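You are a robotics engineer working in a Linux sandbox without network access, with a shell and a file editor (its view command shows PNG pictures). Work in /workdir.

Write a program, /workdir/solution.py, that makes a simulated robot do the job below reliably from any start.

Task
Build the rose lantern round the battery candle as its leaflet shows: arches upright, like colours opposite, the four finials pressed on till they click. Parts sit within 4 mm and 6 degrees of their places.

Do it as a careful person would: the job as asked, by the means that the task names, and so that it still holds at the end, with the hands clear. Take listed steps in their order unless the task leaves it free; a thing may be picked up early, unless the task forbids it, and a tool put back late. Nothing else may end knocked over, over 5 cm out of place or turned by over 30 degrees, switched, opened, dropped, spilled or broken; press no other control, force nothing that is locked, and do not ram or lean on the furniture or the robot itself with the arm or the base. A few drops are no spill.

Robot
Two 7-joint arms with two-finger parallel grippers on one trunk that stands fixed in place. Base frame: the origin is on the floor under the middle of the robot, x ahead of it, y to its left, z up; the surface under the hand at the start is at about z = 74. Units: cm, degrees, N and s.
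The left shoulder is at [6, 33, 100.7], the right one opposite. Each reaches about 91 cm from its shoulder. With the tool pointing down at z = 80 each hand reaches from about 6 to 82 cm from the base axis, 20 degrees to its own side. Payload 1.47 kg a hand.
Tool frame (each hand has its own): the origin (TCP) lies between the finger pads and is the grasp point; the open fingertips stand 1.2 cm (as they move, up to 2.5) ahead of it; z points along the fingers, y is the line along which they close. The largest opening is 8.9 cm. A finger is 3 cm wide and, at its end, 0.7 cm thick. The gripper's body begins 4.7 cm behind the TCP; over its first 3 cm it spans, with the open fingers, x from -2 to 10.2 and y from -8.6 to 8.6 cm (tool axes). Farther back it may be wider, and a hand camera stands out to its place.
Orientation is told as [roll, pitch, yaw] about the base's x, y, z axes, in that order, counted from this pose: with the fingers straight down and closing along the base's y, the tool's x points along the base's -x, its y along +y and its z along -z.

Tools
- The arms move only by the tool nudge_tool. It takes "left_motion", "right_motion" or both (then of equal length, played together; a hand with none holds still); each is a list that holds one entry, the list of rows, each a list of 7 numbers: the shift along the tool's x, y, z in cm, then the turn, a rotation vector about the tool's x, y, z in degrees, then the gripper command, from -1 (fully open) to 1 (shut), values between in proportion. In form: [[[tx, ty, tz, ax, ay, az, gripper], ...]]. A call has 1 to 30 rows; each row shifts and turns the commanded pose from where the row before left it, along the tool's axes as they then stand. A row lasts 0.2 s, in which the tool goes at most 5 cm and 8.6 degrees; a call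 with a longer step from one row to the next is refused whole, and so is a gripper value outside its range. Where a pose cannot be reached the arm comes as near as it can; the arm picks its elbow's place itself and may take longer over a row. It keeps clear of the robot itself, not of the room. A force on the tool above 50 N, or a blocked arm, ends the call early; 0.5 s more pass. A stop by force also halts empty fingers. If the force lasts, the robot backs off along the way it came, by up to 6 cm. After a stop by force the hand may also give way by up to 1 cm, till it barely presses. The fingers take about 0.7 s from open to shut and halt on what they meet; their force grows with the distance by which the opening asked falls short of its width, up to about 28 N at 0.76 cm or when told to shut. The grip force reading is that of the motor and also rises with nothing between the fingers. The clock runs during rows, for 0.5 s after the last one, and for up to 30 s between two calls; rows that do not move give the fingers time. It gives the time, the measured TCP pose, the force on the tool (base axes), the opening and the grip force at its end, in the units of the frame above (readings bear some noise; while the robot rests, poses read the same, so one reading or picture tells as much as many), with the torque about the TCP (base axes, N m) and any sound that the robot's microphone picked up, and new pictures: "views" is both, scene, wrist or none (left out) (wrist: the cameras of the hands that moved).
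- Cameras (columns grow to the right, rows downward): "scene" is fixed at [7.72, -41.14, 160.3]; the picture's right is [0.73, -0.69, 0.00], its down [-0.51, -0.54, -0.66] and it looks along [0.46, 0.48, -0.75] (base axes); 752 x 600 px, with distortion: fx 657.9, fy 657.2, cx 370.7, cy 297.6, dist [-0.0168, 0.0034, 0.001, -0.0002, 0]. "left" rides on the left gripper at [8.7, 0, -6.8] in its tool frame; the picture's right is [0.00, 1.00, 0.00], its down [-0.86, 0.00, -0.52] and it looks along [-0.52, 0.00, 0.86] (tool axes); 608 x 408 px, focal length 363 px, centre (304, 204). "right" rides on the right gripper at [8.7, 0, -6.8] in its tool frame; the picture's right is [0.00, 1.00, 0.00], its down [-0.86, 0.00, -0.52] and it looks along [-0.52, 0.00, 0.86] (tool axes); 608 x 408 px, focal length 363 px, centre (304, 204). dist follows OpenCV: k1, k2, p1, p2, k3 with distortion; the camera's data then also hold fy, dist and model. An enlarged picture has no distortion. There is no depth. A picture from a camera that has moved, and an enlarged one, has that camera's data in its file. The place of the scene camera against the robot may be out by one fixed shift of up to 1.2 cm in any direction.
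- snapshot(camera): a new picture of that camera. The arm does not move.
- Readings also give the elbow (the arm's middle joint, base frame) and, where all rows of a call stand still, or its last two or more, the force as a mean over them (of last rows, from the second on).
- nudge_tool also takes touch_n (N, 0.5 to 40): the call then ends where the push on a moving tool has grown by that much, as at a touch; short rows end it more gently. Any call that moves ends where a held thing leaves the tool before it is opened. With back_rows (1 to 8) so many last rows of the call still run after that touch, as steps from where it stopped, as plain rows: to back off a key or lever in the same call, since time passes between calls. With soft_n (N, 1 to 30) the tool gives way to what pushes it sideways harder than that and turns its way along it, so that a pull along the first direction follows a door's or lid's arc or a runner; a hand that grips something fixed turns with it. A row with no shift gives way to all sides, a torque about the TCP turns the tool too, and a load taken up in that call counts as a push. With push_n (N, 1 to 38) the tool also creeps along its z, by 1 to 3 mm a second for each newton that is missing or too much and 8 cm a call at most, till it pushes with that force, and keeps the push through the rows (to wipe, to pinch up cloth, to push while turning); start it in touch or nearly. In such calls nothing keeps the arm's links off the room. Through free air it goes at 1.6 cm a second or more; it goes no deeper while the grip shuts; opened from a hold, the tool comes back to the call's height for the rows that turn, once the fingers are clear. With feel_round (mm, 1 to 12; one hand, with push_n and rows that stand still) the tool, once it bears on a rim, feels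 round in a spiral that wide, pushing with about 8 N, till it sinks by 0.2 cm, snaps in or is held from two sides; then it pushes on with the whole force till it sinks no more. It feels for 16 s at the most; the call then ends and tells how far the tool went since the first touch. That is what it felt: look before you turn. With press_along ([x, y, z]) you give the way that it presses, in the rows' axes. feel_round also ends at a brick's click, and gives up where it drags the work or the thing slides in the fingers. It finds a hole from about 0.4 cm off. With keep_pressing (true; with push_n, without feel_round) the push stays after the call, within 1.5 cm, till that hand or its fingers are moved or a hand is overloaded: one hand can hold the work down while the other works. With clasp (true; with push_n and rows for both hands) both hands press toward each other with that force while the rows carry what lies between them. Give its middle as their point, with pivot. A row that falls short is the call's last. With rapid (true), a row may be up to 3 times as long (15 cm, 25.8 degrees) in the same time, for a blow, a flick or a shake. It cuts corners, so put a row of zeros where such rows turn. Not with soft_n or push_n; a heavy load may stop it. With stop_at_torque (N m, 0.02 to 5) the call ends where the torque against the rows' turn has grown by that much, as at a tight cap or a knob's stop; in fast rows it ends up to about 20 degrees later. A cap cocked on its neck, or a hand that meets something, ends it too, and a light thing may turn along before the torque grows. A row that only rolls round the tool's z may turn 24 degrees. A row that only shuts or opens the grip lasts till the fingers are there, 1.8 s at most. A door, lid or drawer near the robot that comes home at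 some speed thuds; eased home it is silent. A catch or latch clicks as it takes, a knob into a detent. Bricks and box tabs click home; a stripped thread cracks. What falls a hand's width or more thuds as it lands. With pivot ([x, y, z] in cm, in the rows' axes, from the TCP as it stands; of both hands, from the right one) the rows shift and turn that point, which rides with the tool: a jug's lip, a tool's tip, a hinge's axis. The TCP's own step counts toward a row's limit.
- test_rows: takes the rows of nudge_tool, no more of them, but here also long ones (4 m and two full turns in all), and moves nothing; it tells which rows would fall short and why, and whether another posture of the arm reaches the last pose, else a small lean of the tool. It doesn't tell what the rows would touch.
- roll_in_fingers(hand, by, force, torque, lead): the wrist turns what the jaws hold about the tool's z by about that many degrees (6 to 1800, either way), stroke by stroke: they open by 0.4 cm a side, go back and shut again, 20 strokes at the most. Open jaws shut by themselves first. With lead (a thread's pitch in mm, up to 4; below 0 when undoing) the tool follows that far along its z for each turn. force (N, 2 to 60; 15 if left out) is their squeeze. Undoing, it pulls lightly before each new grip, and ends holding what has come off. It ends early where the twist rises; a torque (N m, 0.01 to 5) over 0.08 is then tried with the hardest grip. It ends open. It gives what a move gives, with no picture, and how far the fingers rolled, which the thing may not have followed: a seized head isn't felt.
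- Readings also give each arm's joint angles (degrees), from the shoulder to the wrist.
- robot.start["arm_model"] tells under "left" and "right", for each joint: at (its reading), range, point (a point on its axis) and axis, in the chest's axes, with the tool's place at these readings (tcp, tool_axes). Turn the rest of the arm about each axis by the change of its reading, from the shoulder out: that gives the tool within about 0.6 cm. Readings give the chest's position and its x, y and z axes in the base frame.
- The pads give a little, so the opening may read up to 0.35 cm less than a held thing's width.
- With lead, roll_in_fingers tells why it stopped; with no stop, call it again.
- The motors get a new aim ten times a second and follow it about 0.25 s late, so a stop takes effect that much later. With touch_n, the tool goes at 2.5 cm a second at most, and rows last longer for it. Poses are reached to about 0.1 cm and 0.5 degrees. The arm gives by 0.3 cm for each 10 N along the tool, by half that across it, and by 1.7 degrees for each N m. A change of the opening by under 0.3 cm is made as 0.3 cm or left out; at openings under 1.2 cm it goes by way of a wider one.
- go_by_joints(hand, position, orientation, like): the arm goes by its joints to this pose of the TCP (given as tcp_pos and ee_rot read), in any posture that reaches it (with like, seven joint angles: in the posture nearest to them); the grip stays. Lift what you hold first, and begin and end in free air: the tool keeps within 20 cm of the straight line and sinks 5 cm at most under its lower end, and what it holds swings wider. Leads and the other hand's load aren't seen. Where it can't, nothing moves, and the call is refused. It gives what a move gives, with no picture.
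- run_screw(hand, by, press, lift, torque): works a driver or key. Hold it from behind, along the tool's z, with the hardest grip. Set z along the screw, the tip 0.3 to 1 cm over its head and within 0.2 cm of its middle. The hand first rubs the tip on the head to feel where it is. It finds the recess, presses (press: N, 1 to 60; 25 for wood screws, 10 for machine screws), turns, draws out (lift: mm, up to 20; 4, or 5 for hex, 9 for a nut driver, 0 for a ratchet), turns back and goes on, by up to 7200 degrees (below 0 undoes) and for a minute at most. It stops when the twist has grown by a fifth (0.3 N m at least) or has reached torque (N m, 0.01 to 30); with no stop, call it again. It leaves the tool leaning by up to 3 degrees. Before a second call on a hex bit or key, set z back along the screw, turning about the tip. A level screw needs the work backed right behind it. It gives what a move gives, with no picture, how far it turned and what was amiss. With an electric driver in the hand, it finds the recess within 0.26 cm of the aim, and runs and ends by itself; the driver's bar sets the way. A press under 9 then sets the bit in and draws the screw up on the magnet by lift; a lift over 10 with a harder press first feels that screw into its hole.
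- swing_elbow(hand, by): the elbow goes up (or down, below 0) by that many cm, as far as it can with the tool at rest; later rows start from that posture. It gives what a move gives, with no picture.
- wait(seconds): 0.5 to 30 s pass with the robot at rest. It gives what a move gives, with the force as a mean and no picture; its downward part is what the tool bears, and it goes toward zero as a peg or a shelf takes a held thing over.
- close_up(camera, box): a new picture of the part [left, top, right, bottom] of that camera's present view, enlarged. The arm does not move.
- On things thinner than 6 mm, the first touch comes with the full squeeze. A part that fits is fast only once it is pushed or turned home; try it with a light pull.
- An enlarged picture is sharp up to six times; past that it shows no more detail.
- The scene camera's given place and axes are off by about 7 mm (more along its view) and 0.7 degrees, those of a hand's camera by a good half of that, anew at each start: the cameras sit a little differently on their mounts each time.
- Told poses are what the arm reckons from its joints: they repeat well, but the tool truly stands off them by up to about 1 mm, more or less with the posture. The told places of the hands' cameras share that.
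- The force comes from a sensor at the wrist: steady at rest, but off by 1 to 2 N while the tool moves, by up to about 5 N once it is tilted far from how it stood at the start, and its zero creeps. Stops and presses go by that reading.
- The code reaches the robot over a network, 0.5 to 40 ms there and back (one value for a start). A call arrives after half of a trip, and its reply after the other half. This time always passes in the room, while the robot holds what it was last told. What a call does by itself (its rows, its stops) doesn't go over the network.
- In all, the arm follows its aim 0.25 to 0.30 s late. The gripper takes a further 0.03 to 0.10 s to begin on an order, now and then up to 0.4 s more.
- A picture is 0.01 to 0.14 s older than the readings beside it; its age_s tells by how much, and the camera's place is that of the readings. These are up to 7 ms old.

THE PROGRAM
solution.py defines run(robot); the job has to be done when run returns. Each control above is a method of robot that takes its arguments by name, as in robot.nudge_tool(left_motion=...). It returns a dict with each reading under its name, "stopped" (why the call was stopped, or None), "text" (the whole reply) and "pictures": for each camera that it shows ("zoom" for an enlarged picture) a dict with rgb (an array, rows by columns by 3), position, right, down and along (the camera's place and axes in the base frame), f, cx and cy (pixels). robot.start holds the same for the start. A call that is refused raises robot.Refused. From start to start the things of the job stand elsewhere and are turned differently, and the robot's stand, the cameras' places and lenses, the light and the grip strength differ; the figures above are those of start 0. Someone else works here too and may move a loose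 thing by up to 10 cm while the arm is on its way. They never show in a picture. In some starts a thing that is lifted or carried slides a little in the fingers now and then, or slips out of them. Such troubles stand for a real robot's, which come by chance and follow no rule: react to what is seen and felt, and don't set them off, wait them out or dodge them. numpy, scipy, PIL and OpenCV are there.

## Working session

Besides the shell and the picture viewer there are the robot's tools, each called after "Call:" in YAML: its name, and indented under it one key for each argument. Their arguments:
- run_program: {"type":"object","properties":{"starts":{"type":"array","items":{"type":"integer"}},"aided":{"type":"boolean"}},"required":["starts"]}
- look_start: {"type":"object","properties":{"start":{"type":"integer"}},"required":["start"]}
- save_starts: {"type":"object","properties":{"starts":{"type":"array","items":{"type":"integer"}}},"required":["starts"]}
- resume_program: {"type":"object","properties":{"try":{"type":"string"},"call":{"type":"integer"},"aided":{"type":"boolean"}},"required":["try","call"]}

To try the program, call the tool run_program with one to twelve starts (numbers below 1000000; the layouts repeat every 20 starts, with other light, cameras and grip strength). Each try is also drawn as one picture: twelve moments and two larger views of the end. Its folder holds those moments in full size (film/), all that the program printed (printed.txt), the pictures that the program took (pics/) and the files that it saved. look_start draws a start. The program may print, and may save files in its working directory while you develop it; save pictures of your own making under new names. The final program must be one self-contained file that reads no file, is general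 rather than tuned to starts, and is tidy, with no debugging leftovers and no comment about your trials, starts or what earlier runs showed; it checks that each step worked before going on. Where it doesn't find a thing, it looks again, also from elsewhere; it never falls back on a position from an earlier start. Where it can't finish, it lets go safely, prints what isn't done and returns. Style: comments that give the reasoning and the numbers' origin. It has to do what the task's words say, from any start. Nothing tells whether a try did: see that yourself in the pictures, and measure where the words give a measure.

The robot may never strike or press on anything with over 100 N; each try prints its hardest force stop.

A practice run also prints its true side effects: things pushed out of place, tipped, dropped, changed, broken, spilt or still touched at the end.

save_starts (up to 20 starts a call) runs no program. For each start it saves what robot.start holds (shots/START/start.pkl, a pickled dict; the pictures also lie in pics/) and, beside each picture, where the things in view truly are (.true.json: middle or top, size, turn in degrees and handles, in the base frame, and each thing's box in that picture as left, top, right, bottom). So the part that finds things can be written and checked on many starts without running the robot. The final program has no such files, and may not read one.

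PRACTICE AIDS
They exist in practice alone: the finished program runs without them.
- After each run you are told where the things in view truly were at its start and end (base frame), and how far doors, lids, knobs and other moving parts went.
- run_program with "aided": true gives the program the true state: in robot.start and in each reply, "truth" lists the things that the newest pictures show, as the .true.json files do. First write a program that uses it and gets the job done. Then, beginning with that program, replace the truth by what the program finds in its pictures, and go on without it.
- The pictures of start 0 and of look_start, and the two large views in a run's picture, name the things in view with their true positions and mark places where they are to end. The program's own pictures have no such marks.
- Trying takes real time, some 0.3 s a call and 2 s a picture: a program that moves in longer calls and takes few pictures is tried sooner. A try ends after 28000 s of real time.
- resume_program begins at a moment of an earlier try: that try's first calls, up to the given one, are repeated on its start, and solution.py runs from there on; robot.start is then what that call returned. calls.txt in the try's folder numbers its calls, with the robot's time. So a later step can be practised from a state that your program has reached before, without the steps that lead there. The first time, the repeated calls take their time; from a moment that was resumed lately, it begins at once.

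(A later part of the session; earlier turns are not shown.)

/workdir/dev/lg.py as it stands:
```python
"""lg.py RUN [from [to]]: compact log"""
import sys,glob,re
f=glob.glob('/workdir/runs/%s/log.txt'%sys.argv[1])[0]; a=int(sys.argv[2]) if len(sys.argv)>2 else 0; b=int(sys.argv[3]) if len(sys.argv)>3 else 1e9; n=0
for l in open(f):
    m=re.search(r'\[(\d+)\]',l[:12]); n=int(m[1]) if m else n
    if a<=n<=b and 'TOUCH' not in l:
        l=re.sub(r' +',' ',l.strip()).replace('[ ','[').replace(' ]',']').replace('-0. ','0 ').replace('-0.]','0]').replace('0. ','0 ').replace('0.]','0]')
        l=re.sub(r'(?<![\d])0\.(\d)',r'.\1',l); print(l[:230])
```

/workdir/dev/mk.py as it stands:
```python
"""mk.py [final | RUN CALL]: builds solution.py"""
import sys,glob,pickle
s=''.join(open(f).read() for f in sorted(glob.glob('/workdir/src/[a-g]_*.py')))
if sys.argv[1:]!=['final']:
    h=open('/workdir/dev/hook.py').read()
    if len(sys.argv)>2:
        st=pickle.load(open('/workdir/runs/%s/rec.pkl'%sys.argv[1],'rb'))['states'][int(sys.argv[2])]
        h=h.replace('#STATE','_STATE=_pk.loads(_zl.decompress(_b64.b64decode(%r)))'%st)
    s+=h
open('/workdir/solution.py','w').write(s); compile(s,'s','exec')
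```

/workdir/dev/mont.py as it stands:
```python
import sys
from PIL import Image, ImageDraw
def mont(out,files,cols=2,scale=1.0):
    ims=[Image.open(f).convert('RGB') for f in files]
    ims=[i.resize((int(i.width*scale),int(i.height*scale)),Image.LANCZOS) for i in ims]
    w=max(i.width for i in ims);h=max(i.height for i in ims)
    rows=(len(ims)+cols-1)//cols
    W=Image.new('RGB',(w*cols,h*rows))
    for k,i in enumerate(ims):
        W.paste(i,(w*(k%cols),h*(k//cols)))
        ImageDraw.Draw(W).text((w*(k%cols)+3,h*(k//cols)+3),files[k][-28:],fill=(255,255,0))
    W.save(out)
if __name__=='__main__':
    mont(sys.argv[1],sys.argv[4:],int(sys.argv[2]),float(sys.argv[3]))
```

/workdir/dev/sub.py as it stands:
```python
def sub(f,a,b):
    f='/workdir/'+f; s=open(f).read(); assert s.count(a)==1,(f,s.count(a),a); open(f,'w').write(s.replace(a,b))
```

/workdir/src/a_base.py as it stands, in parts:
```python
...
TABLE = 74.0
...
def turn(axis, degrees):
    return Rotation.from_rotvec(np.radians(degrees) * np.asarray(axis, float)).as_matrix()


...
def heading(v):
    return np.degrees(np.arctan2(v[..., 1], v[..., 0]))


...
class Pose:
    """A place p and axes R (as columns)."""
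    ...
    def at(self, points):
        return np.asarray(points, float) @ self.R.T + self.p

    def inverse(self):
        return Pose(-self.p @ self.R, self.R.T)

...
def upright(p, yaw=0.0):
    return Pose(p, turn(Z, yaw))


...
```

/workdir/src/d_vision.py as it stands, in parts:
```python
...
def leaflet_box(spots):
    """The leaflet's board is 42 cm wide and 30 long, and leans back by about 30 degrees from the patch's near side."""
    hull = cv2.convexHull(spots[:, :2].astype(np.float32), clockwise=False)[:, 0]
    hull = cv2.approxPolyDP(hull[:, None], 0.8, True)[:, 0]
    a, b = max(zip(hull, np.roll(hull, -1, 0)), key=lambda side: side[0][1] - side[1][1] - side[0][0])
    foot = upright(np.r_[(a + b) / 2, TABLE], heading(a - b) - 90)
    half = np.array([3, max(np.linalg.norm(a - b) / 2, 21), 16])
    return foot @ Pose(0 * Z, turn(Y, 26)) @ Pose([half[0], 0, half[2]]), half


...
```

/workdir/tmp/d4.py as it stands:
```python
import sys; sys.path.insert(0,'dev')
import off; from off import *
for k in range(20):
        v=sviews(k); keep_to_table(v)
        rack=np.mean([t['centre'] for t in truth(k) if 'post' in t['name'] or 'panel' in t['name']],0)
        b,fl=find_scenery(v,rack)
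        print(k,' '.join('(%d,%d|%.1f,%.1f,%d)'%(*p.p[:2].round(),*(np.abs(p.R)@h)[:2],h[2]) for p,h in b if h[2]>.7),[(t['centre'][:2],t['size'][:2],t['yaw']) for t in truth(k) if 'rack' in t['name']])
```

```bash
cd /workdir && python - <<'E'
import sys; sys.path.insert(0,'dev')
from sub import sub
sub('src/d_vision.py','''    foot = upright(np.r_[(a + b) / 2, TABLE], heading(a - b) - 90)
    half = np.array([3, max(np.linalg.norm(a - b) / 2, 21), 16])
    return foot @ Pose(0 * Z, turn(Y, 26)) @ Pose([half[0], 0, half[2]]), half
''','''    foot, half = upright(np.r_[a, TABLE], heading(a - b) - 90), np.array([3, 22, 16])
    along = foot.inverse().at(spots)
    along = along[along[:, 0] < 6, 1]
    return foot @ Pose(0 * Z, turn(Y, 26)) @ Pose([half[0], (along.min() + along.max()) / 2, half[2]]), half
''')
E
python tmp/d4.py | cut -c1-75 | awk '{print $1,$4}' | tr '\n' ' '; python dev/mk.py
```

```text
0 (84,-9|11.0,22.5,16) 1 (88,-5|10.2,22.2,16) 2 (86,-7|10.5,22.3,16) 3 (91,2|10.9,22.5,16) 4 (91,8|10.4,22.3,16) 5 (88,2|9.8,22.1,16) 6 (87,5|10.2,22.2,16) 7 (87,4|10.2,22.2,16) 8 (90,13|12.5,23.1,16) 9 (94,-9|9.8,22.1,16) 10 (96,5|11.6,22.8,16) 11 (89,11|11.5,22.7,16) 12 (91,5|11.5,22.7,16) 13 (86,-3|12.3,23.0,16) 14 (89,3|11.5,22.7,16) 15 (92,0|11.2,22.6,16) 16 (84,-5|11.0,22.5,16) 17 (89,7|10.8,22.5,16) 18 (86,12|12.4,23.0,16) 19 (84,10|10.5,22.3,16) 
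```

Call:
run_program:
  starts: [22,29,30,32]

```text
start 22: the program ran to its end; ended at 866 s after 463 calls; force stops 0; side effects: lamp finial0 is still touched; lamp finial1 is still touched; lamp post3 does not stay where it was left; lamp frame does not stay where it was left; lamp finial1 does not stay where it was left; lamp panel3 does not stay where it was left; picture: runs/022_start22/film.png
truly, at the start (base frame, cm): lantern plinth middle [51.2, -7.8, 75.2], turned -28.0 degrees; grooved post middle [50.0, 7.0, 81.3], turned -90.0 degrees; red window panel middle [50.2, 17.0, 79.5], turned -90.0 degrees; grooved post middle [55.0, 7.0, 81.3], turned -90.0 degrees; green window panel middle [55.2, 17.0, 79.5], turned -90.0 degrees; grooved post middle [60.0, 7.0, 81.3], turned -90.0 degrees; red window panel middle [60.2, 17.0, 79.5], turned -90.0 degrees; grooved post middle [65.0, 7.0, 81.3], turned -90.0 degrees; green window panel middle [65.2, 17.0, 79.5], turned -90.0 degrees; lantern crown middle [62.0, -26.8, 75.6], turned -90.0 degrees; battery candle middle [59.3, -38.7, 76.3], turned -112.0 degrees; finial middle [48.0, -21.9, 75.2], turned 21.0 degrees; finial middle [54.7, -40.2, 75.2], turned 65.0 degrees; finial middle [66.7, -39.2, 75.2], turned 104.0 degrees; finial middle [47.5, -32.1, 75.2], turned 6.0 degrees; lantern parts tray middle [58.0, -30.3, 74.6], turned -90.0 degrees
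truly, at the end (base frame, cm): lantern plinth middle [51.0, -7.9, 75.4], turned -27.0 degrees; grooved post middle [48.9, -2.4, 81.9], turned -117.0 degrees; grooved post middle [44.9, -10.4, 81.5], turned -27.0 degrees; green window panel middle [48.9, -12.4, 81.4], turned -27.0 degrees; grooved post middle [52.9, -14.4, 81.5], turned -27.0 degrees; red window panel middle [46.9, -6.4, 81.6], turned -117.0 degrees; grooved post middle [57.0, -6.4, 81.9], turned -117.0 degrees; green window panel middle [53.0, -4.4, 81.8], turned -26.0 degrees; lantern crown middle [50.9, -8.8, 87.1], turned -26.0 degrees; battery candle middle [51.0, -8.1, 78.0], turned -79.0 degrees; finial middle [48.8, -3.0, 88.9], turned 47.0 degrees; finial middle [49.2, -1.6, 90.9], turned -43.0 degrees; finial middle [66.6, -39.2, 75.2], turned 104.0 degrees; finial middle [56.9, -6.8, 88.9], turned 50.0 degrees; panel rack middle [57.8, 13.1, 75.0], turned -92.0 degrees; lantern parts tray middle [58.0, -30.3, 74.6], turned -90.0 degrees
[297] Looking again: the left hand didn't get there (out of reach).
[370] Looking again: the left hand didn't get there (out of reach).
[441] Looking again: the lantern isn't where it was seen.
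[452] Looking again: the lantern isn't where it was seen.
[463] Looking again: the lantern isn't where it was seen.
[463] Not done: finial, finial, finial, finial
[463] cpu 143 s

start 29: the program ran to its end; ended at 407 s after 211 calls; force stops 0; side effects: none; picture: runs/022_start29/film.png
truly, at the start (base frame, cm): lantern plinth middle [70.1, -14.0, 75.2], turned 78.0 degrees; grooved post middle [60.0, 2.0, 81.3], turned -90.0 degrees; red window panel middle [60.2, 12.0, 79.5], turned -90.0 degrees; grooved post middle [65.0, 2.0, 81.3], turned -90.0 degrees; green window panel middle [65.2, 12.0, 79.5], turned -90.0 degrees; grooved post middle [70.0, 2.0, 81.3], turned -90.0 degrees; red window panel middle [70.2, 12.0, 79.5], turned -90.0 degrees; grooved post middle [75.0, 2.0, 81.3], turned -90.0 degrees; green window panel middle [75.2, 12.0, 79.5], turned -90.0 degrees; lantern crown middle [72.0, -31.8, 75.6], turned -90.0 degrees; battery candle middle [78.3, -44.6, 76.3], turned -146.0 degrees; finial middle [63.4, -26.1, 75.2], turned -125.0 degrees; finial middle [73.0, -42.8, 75.2], turned 15.0 degrees; finial middle [65.6, -45.0, 75.2], turned 46.0 degrees; finial middle [64.5, -41.6, 75.2], turned 26.0 degrees; lantern parts tray middle [68.0, -35.3, 74.6], turned -90.0 degrees
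truly, at the end (base frame, cm): lantern plinth middle [70.1, -14.0, 75.2], turned 78.0 degrees; grooved post middle [75.4, -10.5, 81.5], turned -102.0 degrees; red window panel middle [65.7, -13.1, 81.3], turned -101.0 degrees; grooved post middle [64.8, -17.5, 81.5], turned -102.0 degrees; green window panel middle [69.2, -18.4, 81.3], turned 168.0 degrees; grooved post middle [73.6, -19.3, 81.5], turned -102.0 degrees; red window panel middle [74.6, -14.9, 81.3], turned -101.0 degrees; grooved post middle [66.6, -8.7, 81.5], turned -102.0 degrees; green window panel middle [76.2, 11.9, 79.5], turned -91.0 degrees; lantern crown middle [72.0, -31.8, 75.6], turned -90.0 degrees; battery candle middle [70.2, -14.0, 77.8], turned -159.0 degrees; finial middle [63.3, -26.1, 75.2], turned 144.0 degrees; finial middle [73.0, -42.7, 75.2], turned 105.0 degrees; finial middle [65.7, -44.8, 75.2], turned 92.0 degrees; finial middle [64.7, -41.5, 75.2], turned 71.0 degrees; panel rack middle [68.4, 8.1, 75.0], turned -91.0 degrees
[207] Looking again: no green panel can be reached.
[208] Looking again: the left hand didn't get there (out of reach).
[209] Looking again: the left hand didn't get there (out of reach).
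[210] Looking again: the left hand didn't get there (out of reach).
[211] Looking again: the left hand didn't get there (out of reach).
[211] Not done: green panel, crown, finial, finial, finial, finial
[211] cpu 56 s

start 30: the program ran to its end; ended at 484 s after 262 calls; force stops 0; side effects: none; picture: runs/022_start30/film.png
truly, at the start (base frame, cm): lantern plinth middle [62.8, -2.1, 75.2], turned 67.0 degrees; grooved post middle [59.5, 13.0, 81.3], turned -95.0 degrees; red window panel middle [60.6, 23.0, 79.5], turned -95.0 degrees; grooved post middle [64.5, 12.6, 81.3], turned -95.0 degrees; green window panel middle [65.6, 22.5, 79.5], turned -95.0 degrees; grooved post middle [69.5, 12.2, 81.3], turned -95.0 degrees; red window panel middle [70.6, 22.1, 79.5], turned -95.0 degrees; grooved post middle [74.5, 11.7, 81.3], turned -95.0 degrees; green window panel middle [75.5, 21.7, 79.5], turned -95.0 degrees; lantern crown middle [72.0, -21.8, 75.6], turned -90.0 degrees; battery candle middle [74.7, -34.2, 76.3], turned 101.0 degrees; finial middle [47.9, -13.1, 74.8], turned 130.0 degrees; finial middle [57.7, -23.0, 75.2], turned -133.0 degrees; finial middle [64.3, -35.4, 75.2], turned 23.0 degrees; finial middle [59.9, -26.9, 75.2], turned 42.0 degrees; lantern parts tray middle [68.0, -25.3, 74.6], turned -90.0 degrees
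truly, at the end (base frame, cm): lantern plinth middle [62.8, -2.1, 75.2], turned 67.0 degrees; grooved post middle [68.7, 0.2, 81.5], turned -113.0 degrees; red window panel middle [64.6, 2.0, 81.3], turned -23.0 degrees; grooved post middle [60.5, 3.8, 81.5], turned -113.0 degrees; green window panel middle [58.7, -0.4, 81.3], turned -113.0 degrees; grooved post middle [56.9, -4.5, 81.5], turned -113.0 degrees; red window panel middle [61.1, -6.3, 81.3], turned -23.0 degrees; grooved post middle [65.2, -8.0, 81.5], turned -113.0 degrees; green window panel middle [75.5, 21.7, 79.5], turned -95.0 degrees; lantern crown middle [72.0, -21.8, 75.6], turned -90.0 degrees; battery candle middle [62.9, -2.1, 77.8], turned 137.0 degrees; finial middle [47.9, -13.1, 74.8], turned 130.0 degrees; finial middle [57.9, -23.2, 75.2], turned -45.0 degrees; finial middle [64.4, -35.2, 75.2], turned 71.0 degrees; finial middle [59.9, -26.7, 75.2], turned 105.0 degrees; lantern parts tray middle [68.0, -25.3, 74.6], turned -90.0 degrees
[202] Looking again: no green panel can be reached.
[220] Looking again: no green panel can be reached.
[234] Looking again: no green panel can be reached.
[248] Looking again: no green panel can be reached.
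[262] Looking again: no green panel can be reached.
[262] Not done: green panel, crown, finial, finial, finial, finial
[262] cpu 110 s

start 32: the program ran to its end; ended at 719 s after 386 calls; force stops 0; side effects: none; picture: runs/022_start32/film.png
truly, at the start (base frame, cm): lantern plinth middle [62.1, 1.5, 75.2], turned 102.0 degrees; grooved post middle [55.0, 17.0, 81.3], turned -90.0 degrees; red window panel middle [55.2, 27.0, 79.5], turned -90.0 degrees; grooved post middle [60.0, 17.0, 81.3], turned -90.0 degrees; green window panel middle [60.2, 27.0, 79.5], turned -90.0 degrees; grooved post middle [65.0, 17.0, 81.3], turned -90.0 degrees; red window panel middle [65.2, 27.0, 79.5], turned -90.0 degrees; grooved post middle [70.0, 17.0, 81.3], turned -90.0 degrees; green window panel middle [70.2, 27.0, 79.5], turned -90.0 degrees; lantern crown middle [67.0, -16.8, 75.6], turned -90.0 degrees; battery candle middle [71.3, -28.7, 76.3], turned 59.0 degrees; finial middle [52.6, -10.8, 75.2], turned -64.0 degrees; finial middle [56.5, -16.2, 75.2], turned -23.0 degrees; finial middle [83.1, -22.1, 74.8], turned 78.0 degrees; pink t-shirt middle [51.6, -85.0, 74.2], its own corners (two of the hem, then the upper outer ends) [[28.5, -101.7, 74.2], [28.5, -68.4, 74.2], [63.1, -59.8, 74.3], [63.1, -110.2, 74.3]], the middle of its top edge [71.9, -85.0, 74.2], 100% lying open; folded cream t-shirt middle [60.5, -45.5, 77.1], turned -89.0 degrees
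truly, at the end (base frame, cm): lantern plinth middle [62.2, 1.5, 75.2], turned 102.0 degrees; grooved post middle [56.8, 5.0, 81.5], turned -78.0 degrees; red window panel middle [63.1, -2.9, 81.3], turned 12.0 degrees; grooved post middle [58.7, -3.8, 81.5], turned -168.0 degrees; green window panel middle [66.6, 2.5, 81.3], turned -78.0 degrees; grooved post middle [65.6, 6.9, 81.5], turned -78.0 degrees; red window panel middle [61.2, 5.9, 81.3], turned 12.0 degrees; grooved post middle [67.5, -1.9, 81.5], turned -78.0 degrees; green window panel middle [57.7, 0.6, 81.3], turned -77.0 degrees; lantern crown middle [62.1, 1.5, 86.8], turned -78.0 degrees; battery candle middle [62.2, 1.5, 77.8], turned 161.0 degrees; finial middle [58.7, -3.8, 88.5], turned -3.0 degrees; finial middle [60.6, -25.2, 75.2], turned 76.0 degrees; finial middle [56.7, -16.3, 75.2], turned -102.0 degrees; finial middle [83.1, -22.1, 74.8], turned 78.0 degrees; lantern parts tray middle [63.3, -20.2, 74.6], turned -91.0 degrees
[255] Looking again: the finial slipped out of the fingers.
[281] Looking again: the fingers didn't get the finial.
[305] Looking again: the finial slipped out of the fingers.
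[330] Looking again: the fingers didn't get the finial.
[386] Looking again: the right hand didn't get there (out of reach).
[386] Not done: finial, finial, finial, finial
[386] cpu 118 s
```

```bash
cd /workdir; python dev/lg.py 022_start22 | awk 'NR<400' | cut -c1-200
```

```text
[19] found plinth(51.7,-7.4,76.4|62) post(55.5,7.1,74.6|-4) post(60.6,7.2,74.5|1) post(65.6,7.2,74.5|0) post(50.5,7.5,74.6|0) red panel(60.6,17.4,74.2|-269) red panel(50.4,17.6,74.5|89) green panel(65
[33] fit plinth 99 [0 0 0] [.1 0 -.1]
mount left [.44 .51 -.56] [-.03 .09 .07] [51.13 -7.85 76.4]
[33] found plinth(51.1,-7.9,76.4|61) post(54.9,7.1,74.5|0) post(49.9,7.0,74.5|0) post(60.0,7.0,74.5|0) post(65.0,7.0,74.5|1) red panel(59.9,17.0,74.3|89) red panel(49.9,17.0,74.5|-269) green panel(64.
[47] fit plinth 99 [.01 0 0] [0 0 -.1]
mount right [.07 -.01 -.83] [-.23 .2 .05] [50.98 -7.85 76.4]
[47] found plinth(51.0,-7.8,76.4|62) post(54.9,7.1,74.6|0) post(59.9,7.0,74.5|0) post(64.9,7.0,74.5|0) post(49.9,7.1,74.6|0) red panel(59.9,16.9,74.5|89) red panel(49.9,17.1,74.6|89) green panel(64.9,
== [47] t=78.9 add candle
pick right candle(59.1,-38.7,74.3|0) tool yaw -179 tilt 0
[51] fit candle 90 [-.08 -.03 -.03] [0 .1 0]
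[57] fit plinth 97 [.01 .03 .01] [0 -.1 0] | candle 64 [-.05 0 .01] [-.1 -.5 0]
[57] fit plinth 97 [-.01 .04 0] [0 -.1 0] | candle 68 [-.11 -.01 .06] [-.2 -1. 0]
[58] at [.04 -.02 .99] rot [-.3 .3 -.1] F [0 .1 -.6] w 3.71
[61] at [.05 .01 -.06] rot [.1 0 .4] F [0 -.3 .5] w 3.71
[64] fit plinth 97 [-.03 -.03 .01] [0 -.1 0] | candle 80 [-.09 .04 -.08] [0 0 0]
mounted candle share .81 [-.1 0 -.09] [0 0 0]
== [64] t=110.2 add post
pick left post(49.9,7.1,74.6|0) tool yaw -179 tilt 0
[70] fit post 96 [-.03 .03 0] [0 0 -.6]
[75] fit plinth 95/56 [.08 -.13 .03] [0 0 -.1] | post 93 [.02 .03 .04] [0 0 0]
[76] at [.03 -.02 2.15] rot [-.2 -.1 .1] F [-.2 -.4 .1] w 1.6
[77] at [.02 0 1.38] rot [-.1 .1 .1] F [-.2 -.1 -.1] w 1.6
[81] fit plinth 98/55 [.01 -.01 -.02] [.1 .1 .1] | post 93 [.01 0 -.02] [0 -.1 0]
[82] at [0 -.01 2.14] rot [-.1 .1 0] F [0 -.3 0] w 1.6
[85] at [.01 -.01 .03] rot [-.1 .1 0] F [-.4 -.2 .8] w 1.6
[88] fit plinth 95/51 [-.01 -.01 .04] [0 0 -.2] | post 97 [0 .02 -.02] [.1 0 .1]
mounted post share .97 [.02 .03 -.06] [0 0 .2]
== [88] t=149.2 add post
pick left post(64.9,7.0,74.5|0) tool yaw -179 tilt 0
[92] fit post 94 [-.12 0 -.01] [0 0 -.6]
[98] fit plinth 96/24/44 [.02 .03 .02] [0 .1 0] | post 89 [0 .03 .02] [-.2 -.2 0]
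[99] at [-.07 -.01 2.05] rot [.2 -.2 .1] F [.1 -.2 -.1] w 1.6
[102] at [.01 -.02 -.01] rot [-.3 0 .1] F [.1 -.3 .7] w 1.6
[105] fit plinth 94/38/86 [0 -.01 .01] [-.1 0 0] | post 96 [-.03 .03 -.04] [.1 0 -.1]
mounted post share .97 [-.02 .03 -.05] [.1 -.1 -.1]
== [105] t=178.0 add post
pick right post(54.9,7.1,74.6|0) tool yaw -180 tilt 0
[111] fit post 95 [.07 0 -.01] [.1 -.1 .1]
[117] fit plinth 96/44/83/81 [-.08 .08 -.01] [0 -.1 .2] | post 75 [-.01 -.01 -.01] [0 .1 0]
[117] fit plinth 96/44/83/81 [-.08 .08 -.01] [0 -.1 .2] | post 75 [-.12 -.01 .09] [0 .5 0]
[118] at [-.04 .05 2.1] rot [-.2 0 -.1] F [.5 .1 -.4] w 1.6
[121] at [-.01 -.01 .01] rot [.2 -.1 0] F [0 -.5 .2] w 1.6
[124] fit plinth 95/45/75/87 [-.03 .02 -.01] [.1 -.1 -.1] | post 97 [-.03 -.03 -.02] [0 .2 -.1]
mounted post share .97 [-.05 0 -.02] [.1 .1 .1]
== [124] t=214.6 add post
pick right post(59.9,7.0,74.5|0) tool yaw -179 tilt 0
[127] fit post 94 [.09 -.01 -.01] [.1 0 -.5]
[133] fit plinth 94/56/75/75/94 [.03 0 -.02] [0 -.1 -.1] | post 80 [-.01 -.02 0] [0 -.1 0]
[133] fit plinth 94/56/75/75/93 [.03 0 -.02] [0 -.1 -.1] | post 82 [-.17 -.02 .16] [0 .5 0]
[134] at [-.01 .06 2.11] rot [0 .2 -.2] F [.2 .1 -.3] w 1.6
[137] at [.06 .04 .04] rot [-.1 0 .3] F [-.1 -.4 .7] w 1.6
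[140] fit plinth 94/43/83/75/94 [.03 0 .01] [0 -.1 0] | post 96 [-.03 -.01 -.01] [-.1 -.1 0]
mounted post share .96 [.01 0 0] [0 -.2 0]
== [140] t=244.6 add red panel
pick left red panel(59.9,16.9,74.5|89) tool yaw 89 tilt 0
[144] fit red panel 79 [.03 -.02 0] [-1.4 0 -1.7]
[152] fit plinth 96/86/96/95/96/94 [.02 -.1 -.05] [.1 0 -.1] | red panel 96 [-.03 -.02 -.07] [-.2 -.1 .2]
[153] at [-.05 0 10.5] rot [.1 -.1 .1] F [0 -.3 .2] w .2
[157] at [-.01 -.05 .03] rot [.2 0 0] F [-.2 -.3 .9] w .2
[160] fit plinth 97/89/95/92/95/96 [.03 -.04 -.04] [.1 0 -.1] | red panel 75 [0 -.16 0] [-.4 0 .1]
mounted red panel share .75 [-.04 -.12 .04] [-.5 .1 .2]
== [160] t=284.1 add red panel
pick left red panel(49.9,17.1,74.6|89) tool yaw 89 tilt 0
[164] fit red panel 95 [.15 -.17 0] [.3 0 -2.1]
[172] fit plinth 94/87/92/94/95/97/93 [-.01 .03 -.04] [.1 0 .2] | red panel 95 [-.05 -.03 -.06] [-.1 -.3 -.2]
[173] at [.06 0 10.53] rot [0 0 .1] F [.3 -.4 .2] w .2
[177] at [.05 0 .09] rot [.1 .1 .1] F [-.4 -.1 1.] w .2
[180] fit plinth 93/60/87/90/96/96/92 [0 -.03 .01] [.1 .1 0] | red panel 82 [0 -.15 0] [-.4 0 -.2]
mounted red panel share .82 [-.01 -.12 0] [-.5 0 -.2]
== [180] t=323.7 add green panel
pick left green panel(64.9,17.0,74.5|89) tool yaw 89 tilt 0
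[184] fit green panel 95 [-.05 -.2 0] [.3 0 -2.2]
[192] fit plinth 92/69/93/92/94/96/92/89 [-.02 .02 -.04] [.1 .1 -.1] | green panel 86 [.16 0 -.09] [-.1 .1 -.1]
[193] at [-.05 0 10.42] rot [0 -.2 0] F [.1 -.5 -.1] w .2
[197] at [-.05 -.02 .01] rot [.1 0 .1] F [0 -.3 1.1] w .2
[200] fit plinth 92/60/91/96/92/93/91/90 [0 .01 -.01] [0 0 -.1] | green panel 70 [0 -.05 0] [-.5 0 -.2]
mounted green panel share .70 [-.01 -.05 .01] [-.5 0 -.1]
== [200] t=364.6 add green panel
pick left green panel(54.9,17.0,74.6|89) tool yaw 89 tilt 0
[204] fit green panel 94 [.05 -.2 0] [.3 0 -2.1]
[212] fit plinth 90/57/79/92/95/93/92/93/84 [.04 -.03 -.05] [0 .1 .1] | green panel 85 [0 .01 -.05] [-.1 .1 -.2]
[213] at [-.06 0 10.52] rot [-.1 -.2 0] F [.1 -.3 .2] w .2
[217] at [.02 -.06 .06] rot [0 0 0] F [-.1 .2 1.3] w .2
[220] fit plinth 93/39/80/93/92/95/88/92/82 [-.03 0 -.04] [0 .1 -.1] | green panel 85 [0 -.15 0] [-.9 0 -.2]
mounted green panel share .85 [0 -.19 .03] [-1.1 .1 -.2]
== [220] t=404.6 add crown
pick right crown(61.8,-26.8,75.1|0) tool yaw -180 tilt 0
[225] fit crown 95 [-.07 -.01 0] [0 .1 0]
[233] fit plinth 73/0/88/88/78/37/88/73/86/81 [-.03 .12 -.02] [0 -.2 .1] | crown 97 [-.05 0 -.02] [-.1 .1 .2]
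[234] at [-.02 -.04 2.29] rot [-.1 0 0] F [.1 -.6 -.3] w 2.69
[237] at [.08 .06 .04] rot [0 0 0] F [-.1 -.7 .3] w 2.69
[240] fit plinth 91/20/90/93/61/89/66/0/85/29 [-.04 .03 -.04] [0 0 .1] | crown 91 [.02 0 -.03] [-.1 .1 .1]
mounted crown share .92 [-.03 .04 .01] [-.1 .1 0]
== [240] t=439.9 add finial
[245] fit finial 93 [.05 -.03 0] [0 0 -3.6]
pick right finial(47.5,-33.4,75.2|-263) tool yaw -173 tilt 0
[248] fit finial 61 [0 .01 0] [0 0 -.4]
[255] at [.02 -.02 -.08] rot [0 0 .1] F [.1 -.8 .6] w 2.52
[262] fit finial 94 [-.01 .01 0] [0 0 -.1]
pick right finial(41.0,-.1,74.9|-210) tool yaw -210 tilt 60
[267] fit finial 95 [.2 .08 -.01] [0 0 .3]
[274] at [.04 -.06 .2] rot [.2 -.4 -.1] F [-.4 -.9 .3] w 1.63
[279] fit finial 86 [0 0 0] [0 0 0]
pick left finial(36.2,-30.1,74.0|0) tool yaw 89 tilt 16
[284] fit finial 78 [.03 -.08 0] [0 0 0]
[290] fit plinth 88/0/0/77/43/92/85/86/0/23/86 [.08 -.13 -.05] [0 0 -.3] | finial 87 [-.05 -.01 -.07] [.1 .1 0]
[291] at [-.01 .05 1.55] rot [.2 -.1 .3] F [0 .2 0] w 1.63
[294] at [-.01 .05 .17] rot [-.1 -.1 0] F [.1 .5 .8] w 1.63
[295] nudge_tool {'heard': 'snap'}
[295] at [.4 -.3 -.4] rot [-1.2 -1. 0] F [-2.5 1.9 25.9] w 1.63
[297] trouble in mount: the left hand didn't get there (out of reach)
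Looking again: the left hand didn't get there (out of reach).
[314] found plinth(51.1,-7.8,76.4|61) finial(54.3,-40.2,74.4|0) finial(66.3,-39.2,74.4|0) finial(47.7,-21.8,74.4|0)
== [314] t=578.3 add finial
[316] fit finial 90 [0 .02 -.01] [0 -.1 1.6]
pick left finial(47.5,-20.8,75.2|-68) tool yaw -158 tilt 21
[322] fit finial 91 [-.02 .07 -.01] [0 0 -.4]
[330] at [0 .04 .03] rot [.1 0 0] F [-.1 .1 .8] w 2.52
[336] fit finial 94 [0 .01 0] [0 0 0]
pick right finial(41.9,5.3,74.9|-209) tool yaw -209 tilt 60
[340] fit finial 95 [.06 -.02 -.01] [0 0 .3]
[347] at [.01 0 .2] rot [-.2 -.1 .2] F [-.3 -1.5 .3] w 1.63
[354] fit finial 82 [-.02 -.03 0] [0 0 0]
pick left finial(36.3,-27.7,74.0|0) tool yaw 89 tilt 15
[357] fit finial 81 [.04 -.02 0] [0 0 0]
[363] fit plinth 48/44/33/36/75/39/84/84/0/37/86 [.02 -.09 .02] [.2 .1 -.2] | finial 85 [-.01 .01 .01] [0 0 0]
[364] at [.01 .07 1.49] rot [0 -.2 .3] F [.2 .3 -.4] w 1.63
[367] at [.1 -.11 .1] rot [-.1 -.2 .1] F [.1 .4 .7] w 1.63
[368] nudge_tool {'heard': 'snap'}
[368] at [.33 -.26 -.58] rot [-.8 -1.1 .2] F [-3.1 4. 25.9] w 1.63
[370] trouble in mount: the left hand didn't get there (out of reach)
Looking again: the left hand didn't get there (out of reach).
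[387] found plinth(51.1,-7.8,76.4|61) finial(54.4,-40.3,74.4|0) finial(66.4,-39.3,74.4|0)
== [387] t=720.9 add finial
[389] fit finial 94 [.02 .02 -.01] [0 0 4.7]
pick right finial(53.4,-39.7,75.2|-25) tool yaw -205 tilt 0
[392] fit finial 70 [0 .01 0] [0 0 -.2]
[401] fit finial 94 [.04 .01 -.01] [0 0 4.8]
pick right finial(53.2,-36.9,75.2|-25) tool yaw -205 tilt 0
[404] fit finial 69 [.01 -.02 0] [0 0 -.2]
[411] at [-.04 -.01 -.05] rot [0 -.1 .2] F [.5 -.8 -.3] w 1.63
[416] fit finial 94 [.03 .01 0] [0 0 .1]
pick left finial(36.8,4.4,74.9|60) tool yaw 60 tilt 59
[421] fit finial 91 [.13 -.16 -.01] [0 0 -.4]
[428] at [.03 -.02 .19] rot [-.1 0 -.1] F [-.5 -.4 1.] w 1.63
[433] fit finial 87 [-.01 .01 0] [0 0 0]
pick left finial(55.7,32.5,74.0|0) tool yaw -180 tilt 0
[436] fit finial 84 [-.02 -.01 0] [0 0 0]
[441] fit plinth 23/32/32/0/11/0/12/0/0/44/21 [-.35 .03 .09] [0 -.1 .9] | finial 93 [0 .01 .01] [-.3 0 0]
[441] trouble in mount: the lantern isn't where it was seen
Looking again: the lantern isn't where it was seen.
[449] found plinth(50.9,-7.8,76.4|62) finial(66.4,-39.3,74.4|0) finial(45.0,-3.4,74.0|0)
== [449] t=826.9 add finial
[452] fit plinth 15/59/12/0/26/0/0/0/0/44/35 [-.16 -.24 -.04] [0 0 1.3] | finial 92 [-.02 0 -.02] [-.3 0 0]
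[452] trouble in mount: the lantern isn't where it was seen
Looking again: the lantern isn't where it was seen.
[460] found plinth(50.8,-7.8,76.4|62) finial(66.3,-39.3,74.4|0)
== [460] t=851.8 add finial
[463] fit plinth 19/56/17/0/25/0/4/0/0/48/36 [-.2 -.24 -.04] [.1 0 1.6] | finial 89 [-.03 -.02 -.02] [-.3 -.1 0]
[463] trouble in mount: the lantern isn't where it was seen
Looking again: the lantern isn't where it was seen.
Not done: finial, finial, finial, finial
cpu 143 s
```

View /workdir/runs/022_start22/film.png

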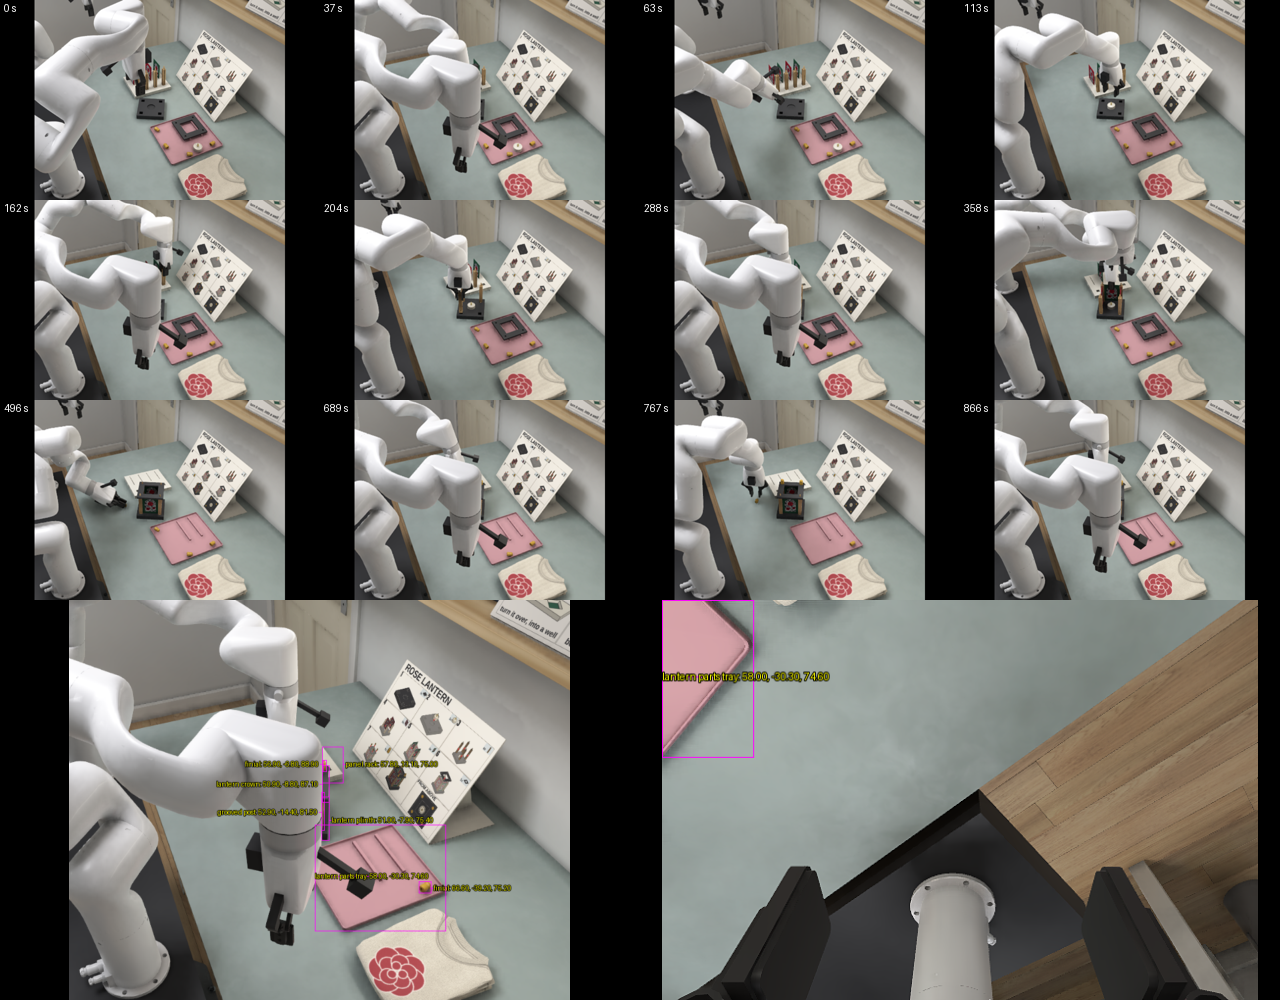

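```bash
cd /workdir && python dev/lg.py 020_start4 340 | cut -c1-160; echo; python dev/lg.py 022_start32 238 | cut -c1-170; echo; python dev/lg.py 022_start29 130 | cut -c1-170;  echo; python dev/lg.py 022_start30 130 | grep -v ' at \| fit '| cut -c1-250
```

```text
[240] at [.03 .06 -.02] rot [-.1 -.1 -.4] F [.4 .2 -.5] w 2.69
[243] fit plinth 87/28/90/85/50/94/50/0/13/53 [0 .04 .02] [-.2 -.2 -.2] | crown 91 [-.03 -.07 -.02] [.1 .2 -.3]
mounted crown share .91 [-.06 0 -.04] [-.1 0 -.1]
== [243] t=450.3 add finial
[248] fit finial 92 [.02 .01 0] [0 0 -5.2]
pick right finial(52.2,-9.5,75.3|-65) tool yaw -245 tilt 0
[252] fit finial 80 [.06 0 0] [0 0 0]
[255] nudge_tool stopped in row 1 (right hand): the held thing left the tool; the commanded pose is now the measured one
[255] trouble in pick: the finial slipped out of the fingers
Looking again: the finial slipped out of the fingers.
[272] found plinth(62.1,1.5,76.4|12) finial(56.4,-16.3,74.4|0) finial(83.0,-21.8,74.0|0) finial(52.8,-10.4,74.4|0) finial(60.7,-25.3,74.4|0)
== [272] t=494.7 add finial
[274] fit finial 89 [.01 .02 0] [0 0 3.4]
pick right finial(52.3,-9.5,75.2|-66) tool yaw -66 tilt 0
[277] fit finial 76 [.03 .03 0] [0 0 .3]
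[281] trouble in pick: the fingers didn't get the finial
Looking again: the fingers didn't get the finial.
[297] found plinth(62.1,1.5,76.4|12) finial(52.9,-10.4,74.4|0) finial(82.9,-21.9,74.0|0) finial(60.9,-25.5,74.4|0) finial(56.1,-16.2,74.4|0)
== [297] t=541.9 add finial
[299] fit finial 90 [.02 .03 0] [0 0 2.9]
pick right finial(52.4,-9.4,75.3|-67) tool yaw -67 tilt 0
[302] fit finial 79 [.01 .02 -.01] [0 0 .3]
[305] nudge_tool stopped in row 1 (right hand): the held thing left the tool; the commanded pose is now the measured one
[305] trouble in pick: the finial slipped out of the fingers
Looking again: the finial slipped out of the fingers.
[321] found plinth(62.2,1.5,76.4|12) finial(53.1,-10.2,74.4|0) finial(56.4,-16.2,74.4|0) finial(83.0,-21.8,74.0|0) finial(60.8,-25.4,74.4|0)
== [321] t=588.5 add finial
[323] fit finial 89 [.02 .03 0] [0 0 3.3]
pick right finial(52.8,-9.3,75.3|-66) tool yaw -66 tilt 0
[326] fit finial 78 [-.01 0 -.01] [0 0 .3]
[330] trouble in pick: the fingers didn't get the finial
Looking again: the fingers didn't get the finial.
[346] found plinth(62.2,1.5,76.4|12) finial(53.8,-10.1,74.4|0) finial(56.5,-16.2,74.4|0) finial(82.8,-21.8,74.0|0) finial(60.8,-25.3,74.4|0)
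== [346] t=638.5 add finial
[348] fit finial 90 [.03 .02 0] [0 .1 2.8]
pick right finial(53.3,-9.1,75.3|-67) tool yaw -67 tilt 60
[352] fit finial 60 [.14 -.03 0] [0 0 -.7]
[357] REFUSED go_by_joints it found no way there; nothing moved
[359] REFUSED go_by_joints it found no way there; nothing moved
[363] at [.02 0 .16] rot [.1 0 0] F [.1 .3 -.6] w 1.65
[369] fit finial 84 [-.02 .01 0] [0 0 0]
pick right finial(41.3,-20.7,74.0|0) tool yaw -149 tilt 0
[373] fit finial 85 [.04 -.16 0] [.1 0 0]
[379] fit plinth 44/81/0/57/38/87/68/66/20/0/87 [.08 .01 -.03] [-.1 -.1 -.3] | finial 85 [0 -.05 -.01] [-.3 0 0]
[380] at [0 .08 1.54] rot [-.3 -.1 .2] F [0 0 -.5] w 1.68
[383] at [.09 .07 .13] rot [.4 -.3 .2] F [.3 .3 .2] w 1.68
[384] nudge_tool {'heard': 'snap'}
[384] at [.34 .18 -.61] rot [.5 -.8 .2] F [-6. -4. 28.1] w 1.68
[386] trouble in mount: the right hand didn't get there (out of reach)
Looking again: the right hand didn't get there (out of reach).
Not done: finial, finial, finial, finial
cpu 118 s

[132] at [0 -.01 -.07] rot [.1 .1 -.1] F [0 -.1 .7] w 1.6
[135] fit plinth 94/75/94/93/94 [.03 -.02 .01] [0 0 -.1] | post 93 [-.02 -.03 .01] [0 0 0]
mounted post share .93 [.01 .01 -.01] [.1 0 .1]
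== [135] t=245.6 add red panel
pick right red panel(60.2,12.1,74.5|89) tool yaw -90 tilt 18
[141] fit red panel 91 [-.01 .08 0] [-1.8 0 0]
[149] fit plinth 88/96/91/91/89/91 [-.15 .1 -.08] [-.1 -.2 -.2] | red panel 92 [-.16 .03 -.07] [-.2 .2 .2]
[150] at [-.05 -.04 10.48] rot [0 .1 .1] F [.1 -1. 0] w .2
[154] at [.06 .01 .01] rot [-.1 .1 .1] F [.3 -.4 1.] w .2
[157] fit plinth 92/74/86/96/91/88 [-.04 -.04 -.01] [.1 -.1 -.1] | red panel 92 [0 0 0] [-.4 0 .1]
mounted red panel share .92 [-.04 -.04 0] [-.4 -.1 .2]
== [157] t=293.2 add red panel
pick right red panel(70.2,12.0,74.5|89) tool yaw -90 tilt 40
[161] fit red panel 88 [-.01 .15 0] [-1.6 0 -.3]
[170] fit plinth 85/70/93/88/83/95/94 [.03 .06 -.06] [.1 -.1 .2] | red panel 87 [-.14 .03 .01] [-.1 -.3 .4]
[171] at [-.02 -.04 10.47] rot [-.1 -.1 -.1] F [.2 -.9 .3] w .2
[175] at [.03 .06 .04] rot [0 -.1 -.1] F [-.2 -.4 1.] w .2
[178] fit plinth 87/74/92/75/94/94/92 [-.02 -.08 -.01] [0 -.1 0] | red panel 92 [0 .06 0] [-.4 0 .2]
mounted red panel share .93 [-.02 -.03 .01] [-.4 -.1 .2]
== [178] t=338.9 add green panel
pick right green panel(65.2,12.0,74.5|-269) tool yaw -89 tilt 30
[183] fit green panel 81 [0 .64 0] [-.1 0 -.7]
[185] fit green panel 85 [0 -.03 0] [0 0 .1]
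[194] fit plinth 87/87/79/91/88/91/90/76 [-.02 -.07 0] [-.1 -.1 -.1] | green panel 87 [-.06 .02 -.04] [0 .2 -.1]
[195] at [-.06 -.01 10.5] rot [-.1 -.2 .1] F [.3 -.9 .3] w .2
[199] at [0 .01 0] rot [0 0 .1] F [.1 -.4 1.] w .2
[202] fit plinth 88/86/88/84/89/91/83/92 [-.09 .01 -.01] [0 0 0] | green panel 92 [0 -.13 0] [-.9 0 -.2]
mounted green panel share .93 [-.01 -.21 .01] [-.9 0 -.1]
== [202] t=388.1 add green panel
pick left green panel(75.2,12.0,74.6|89) tool yaw 89 tilt 29
[207] fit green panel 57 [-.17 -.82 0] [4. 0 -4.5]
[207] trouble in travel: the left hand has no free way
noway left [75.7 14.7 89.6] -> [76.9 14.5 89.6] yaw 85 tilt 30 [2. 60 9. 42. 23. 78. -88.] [4. 82. 20 3. 10 96. -84.]
== [207] t=399.3 add green panel
[207] trouble in add: no green panel can be reached
Looking again: no green panel can be reached.
[208] nudge_tool {'left hand out of reach, approached as far as the arm can': 'row 15 (row 15: the arm is stretched; short by .6 cm and .0 degrees)'}
Looking again: the left hand didn't get there (out of reach).
[209] nudge_tool {'left hand out of reach, approached as far as the arm can': 'row 2 (row 2: the arm is stretched; short by .5 cm and .0 degrees)'}
Looking again: the left hand didn't get there (out of reach).
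[210] nudge_tool {'left hand out of reach, approached as far as the arm can': 'row 3 (row 3: the arm is stretched; short by .4 cm and .0 degrees)'}
Looking again: the left hand didn't get there (out of reach).
[211] nudge_tool {'left hand out of reach, approached as far as the arm can': 'row 2 (row 2: the arm is stretched; short by .4 cm and .0 degrees)'}
Looking again: the left hand didn't get there (out of reach).
Not done: green panel, crown, finial, finial, finial, finial
cpu 56 s

mounted post share .93 [.06 0 -.09] [-.1 -.2 -.2]
== [141] t=238.4 add red panel
pick left red panel(60.3,23.0,74.6|85) tool yaw 85 tilt 0
mounted red panel share .85 [-.03 -.01 .02] [.2 .1 -.1]
== [161] t=277.9 add red panel
pick left red panel(70.3,22.0,74.6|84) tool yaw 84 tilt 17
mounted red panel share .86 [-.01 -.03 -.03] [0 0 -.3]
== [182] t=324.9 add green panel
pick left green panel(65.3,22.5,74.6|85) tool yaw 85 tilt 0
mounted green panel share .83 [-.03 -.04 -.03] [-.3 -.1 .2]
== [202] t=363.4 add green panel
[202] trouble in add: no green panel can be reached
Looking again: no green panel can be reached.
[220] found plinth(62.9,-2.2,76.4|66) green panel(75.3,21.7,74.6|85) crown(72.1,-21.9,75.2|0) finial(59.8,-26.8,74.4|0) finial(64.3,-35.3,74.4|0) finial(57.8,-23.4,74.4|0) finial(48.0,-13.2,74.0|0)
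== [220] t=391.6 add green panel
[220] trouble in add: no green panel can be reached
Looking again: no green panel can be reached.
[234] found plinth(62.8,-2.1,76.4|66) green panel(75.4,21.7,74.6|85) crown(72.0,-21.8,75.2|0) finial(59.7,-26.8,74.4|0) finial(64.3,-35.3,74.4|0) finial(57.8,-23.4,74.4|0) finial(47.8,-13.0,74.0|0)
== [234] t=423.7 add green panel
[234] trouble in add: no green panel can be reached
Looking again: no green panel can be reached.
[248] found plinth(62.8,-2.1,76.4|66) green panel(75.3,21.7,74.6|85) crown(72.0,-21.8,75.2|0) finial(59.7,-26.8,74.4|0) finial(64.3,-35.3,74.4|0) finial(57.8,-23.3,74.4|0) finial(48.1,-13.4,74.0|0)
== [248] t=455.0 add green panel
[248] trouble in add: no green panel can be reached
Looking again: no green panel can be reached.
[262] found plinth(62.9,-2.1,76.4|66) green panel(75.3,21.7,74.6|85) crown(72.0,-21.8,75.2|0) finial(59.6,-26.8,74.4|0) finial(64.4,-35.2,74.4|0) finial(57.8,-23.3,74.4|0) finial(48.0,-13.2,74.0|0)
== [262] t=484.3 add green panel
[262] trouble in add: no green panel can be reached
Looking again: no green panel can be reached.
Not done: green panel, crown, finial, finial, finial, finial
cpu 110 sTraceback (most recent call last):
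  File "/workdir/dev/lg.py", line 3, in <module>
    f=glob.glob('/workdir/runs/%s/log.txt'%sys.argv[1])[0]; a=int(sys.argv[2]) if len(sys.argv)>2 else 0; b=int(sys.argv[3]) if len(sys.argv)>3 else 1e9; n=0
      ~~~~~~~~~~~~~~~~~~~~~~~~~~~~~~~~~~~~~~~~~~~~~~~~~^^^
IndexError: list index out of range
```

```bash
cd /workdir && sed -n 136,170p runs/022_start29/calls.txt | cut -c1-260; grep -n "fit\|pick" runs/022_start29/log.txt | grep -v plinth | sed -n 1,30p | cut -c1-120
```

```text
136 249.2 s go_by_joints
137 251.9 s go_by_joints
138 252.9 s nudge_tool
139 256.2 s go_by_joints
140 257.6 s go_by_joints
141 257.7 s close_up
142 261.9 s nudge_tool
143 263.0 s nudge_tool
144 264.8 s nudge_tool
145 266.8 s go_by_joints
146 268.0 s go_by_joints
147 272.8 s go_by_joints
148 272.9 s close_up
149 272.9 s close_up
150 275.7 s nudge_tool
151 279.3 s nudge_tool
152 285.9 s nudge_tool
153 286.6 s nudge_tool
154 290.2 s nudge_tool
155 291.4 s nudge_tool
156 293.2 s nudge_tool
157 293.2 s close_up
158 298.0 s go_by_joints
159 299.5 s go_by_joints
160 301.2 s go_by_joints
161 301.2 s close_up
162 305.5 s nudge_tool
163 306.7 s nudge_tool
164 308.4 s nudge_tool
165 311.7 s go_by_joints
166 312.9 s go_by_joints
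167 315.0 s go_by_joints
168 318.7 s go_by_joints
169 318.8 s close_up
170 318.8 s close_up
9:   pick right candle(78.3,-44.7,74.4|0) tool yaw -149 tilt 20
10:   [55] fit candle 88 [-0.08  0.1  -0.03] [-0.  0.  0.]
18:   pick right post(65.1,2.0,74.6|0) tool yaw -179 tilt 0
19:   [72] fit post 96 [ 0.03  0.1  -0.  ] [-0.  -0.  -1.3]
28:   pick right post(60.2,2.0,74.6|0) tool yaw -180 tilt 15
29:   [88] fit post 89 [-0.08  0.17 -0.01] [-0.  -0.1 -0.3]
38:   pick right post(70.1,2.0,74.6|0) tool yaw -180 tilt 14
39:   [104] fit post 92 [ 0.02  0.11 -0.01] [-0.  -0.1 -0.1]
47:   pick left post(75.2,1.9,74.6|2) tool yaw -177 tilt 15
48:   [122] fit post 95 [-0.06 -0.08 -0.01] [ 0.1 -0.1 -3. ]
56:   pick right red panel(60.2,12.1,74.5|89) tool yaw -90 tilt 18
57:   [141] fit red panel 91 [-0.01  0.08 -0.  ] [-1.8  0.   0. ]
65:   pick right red panel(70.2,12.0,74.5|89) tool yaw -90 tilt 40
66:   [161] fit red panel 88 [-0.01  0.15  0.  ] [-1.6  0.  -0.3]
74:   pick right green panel(65.2,12.0,74.5|-269) tool yaw -89 tilt 30
75:   [183] fit green panel 81 [ 0.    0.64 -0.  ] [-0.1  0.  -0.7]
76:   [185] fit green panel 85 [ 0.   -0.03 -0.  ] [0.  0.  0.1]
84:   pick left green panel(75.2,12.0,74.6|89) tool yaw 89 tilt 29
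85:   [207] fit green panel 57 [-0.17 -0.82  0.  ] [ 4.  -0.  -4.5]
```

```bash
cd /workdir && ls runs/022_start29/film; python dev/mont.py tmp/a.png 2 1.3 runs/022_start29/pics/{141,161,183,207}_*.png
```

```text
00_0s.png
01_19s.png
02_48s.png
03_73s.png
04_100s.png
05_123s.png
06_157s.png
07_186s.png
08_234s.png
09_279s.png
10_350s.png
11_407s.pngTraceback (most recent call last):
  File "/workdir/dev/mont.py", line 14, in <module>
    mont(sys.argv[1],sys.argv[4:],int(sys.argv[2]),float(sys.argv[3]))
    ~~~~^^^^^^^^^^^^^^^^^^^^^^^^^^^^^^^^^^^^^^^^^^^^^^^^^^^^^^^^^^^^^^
  File "/workdir/dev/mont.py", line 4, in mont
    ims=[Image.open(f).convert('RGB') for f in files]
         ~~~~~~~~~~^^^
    fp = builtins.open(filename, "rb")
FileNotFoundError: [Errno 2] No such file or directory: 'runs/022_start29/pics/141_*.png'
```

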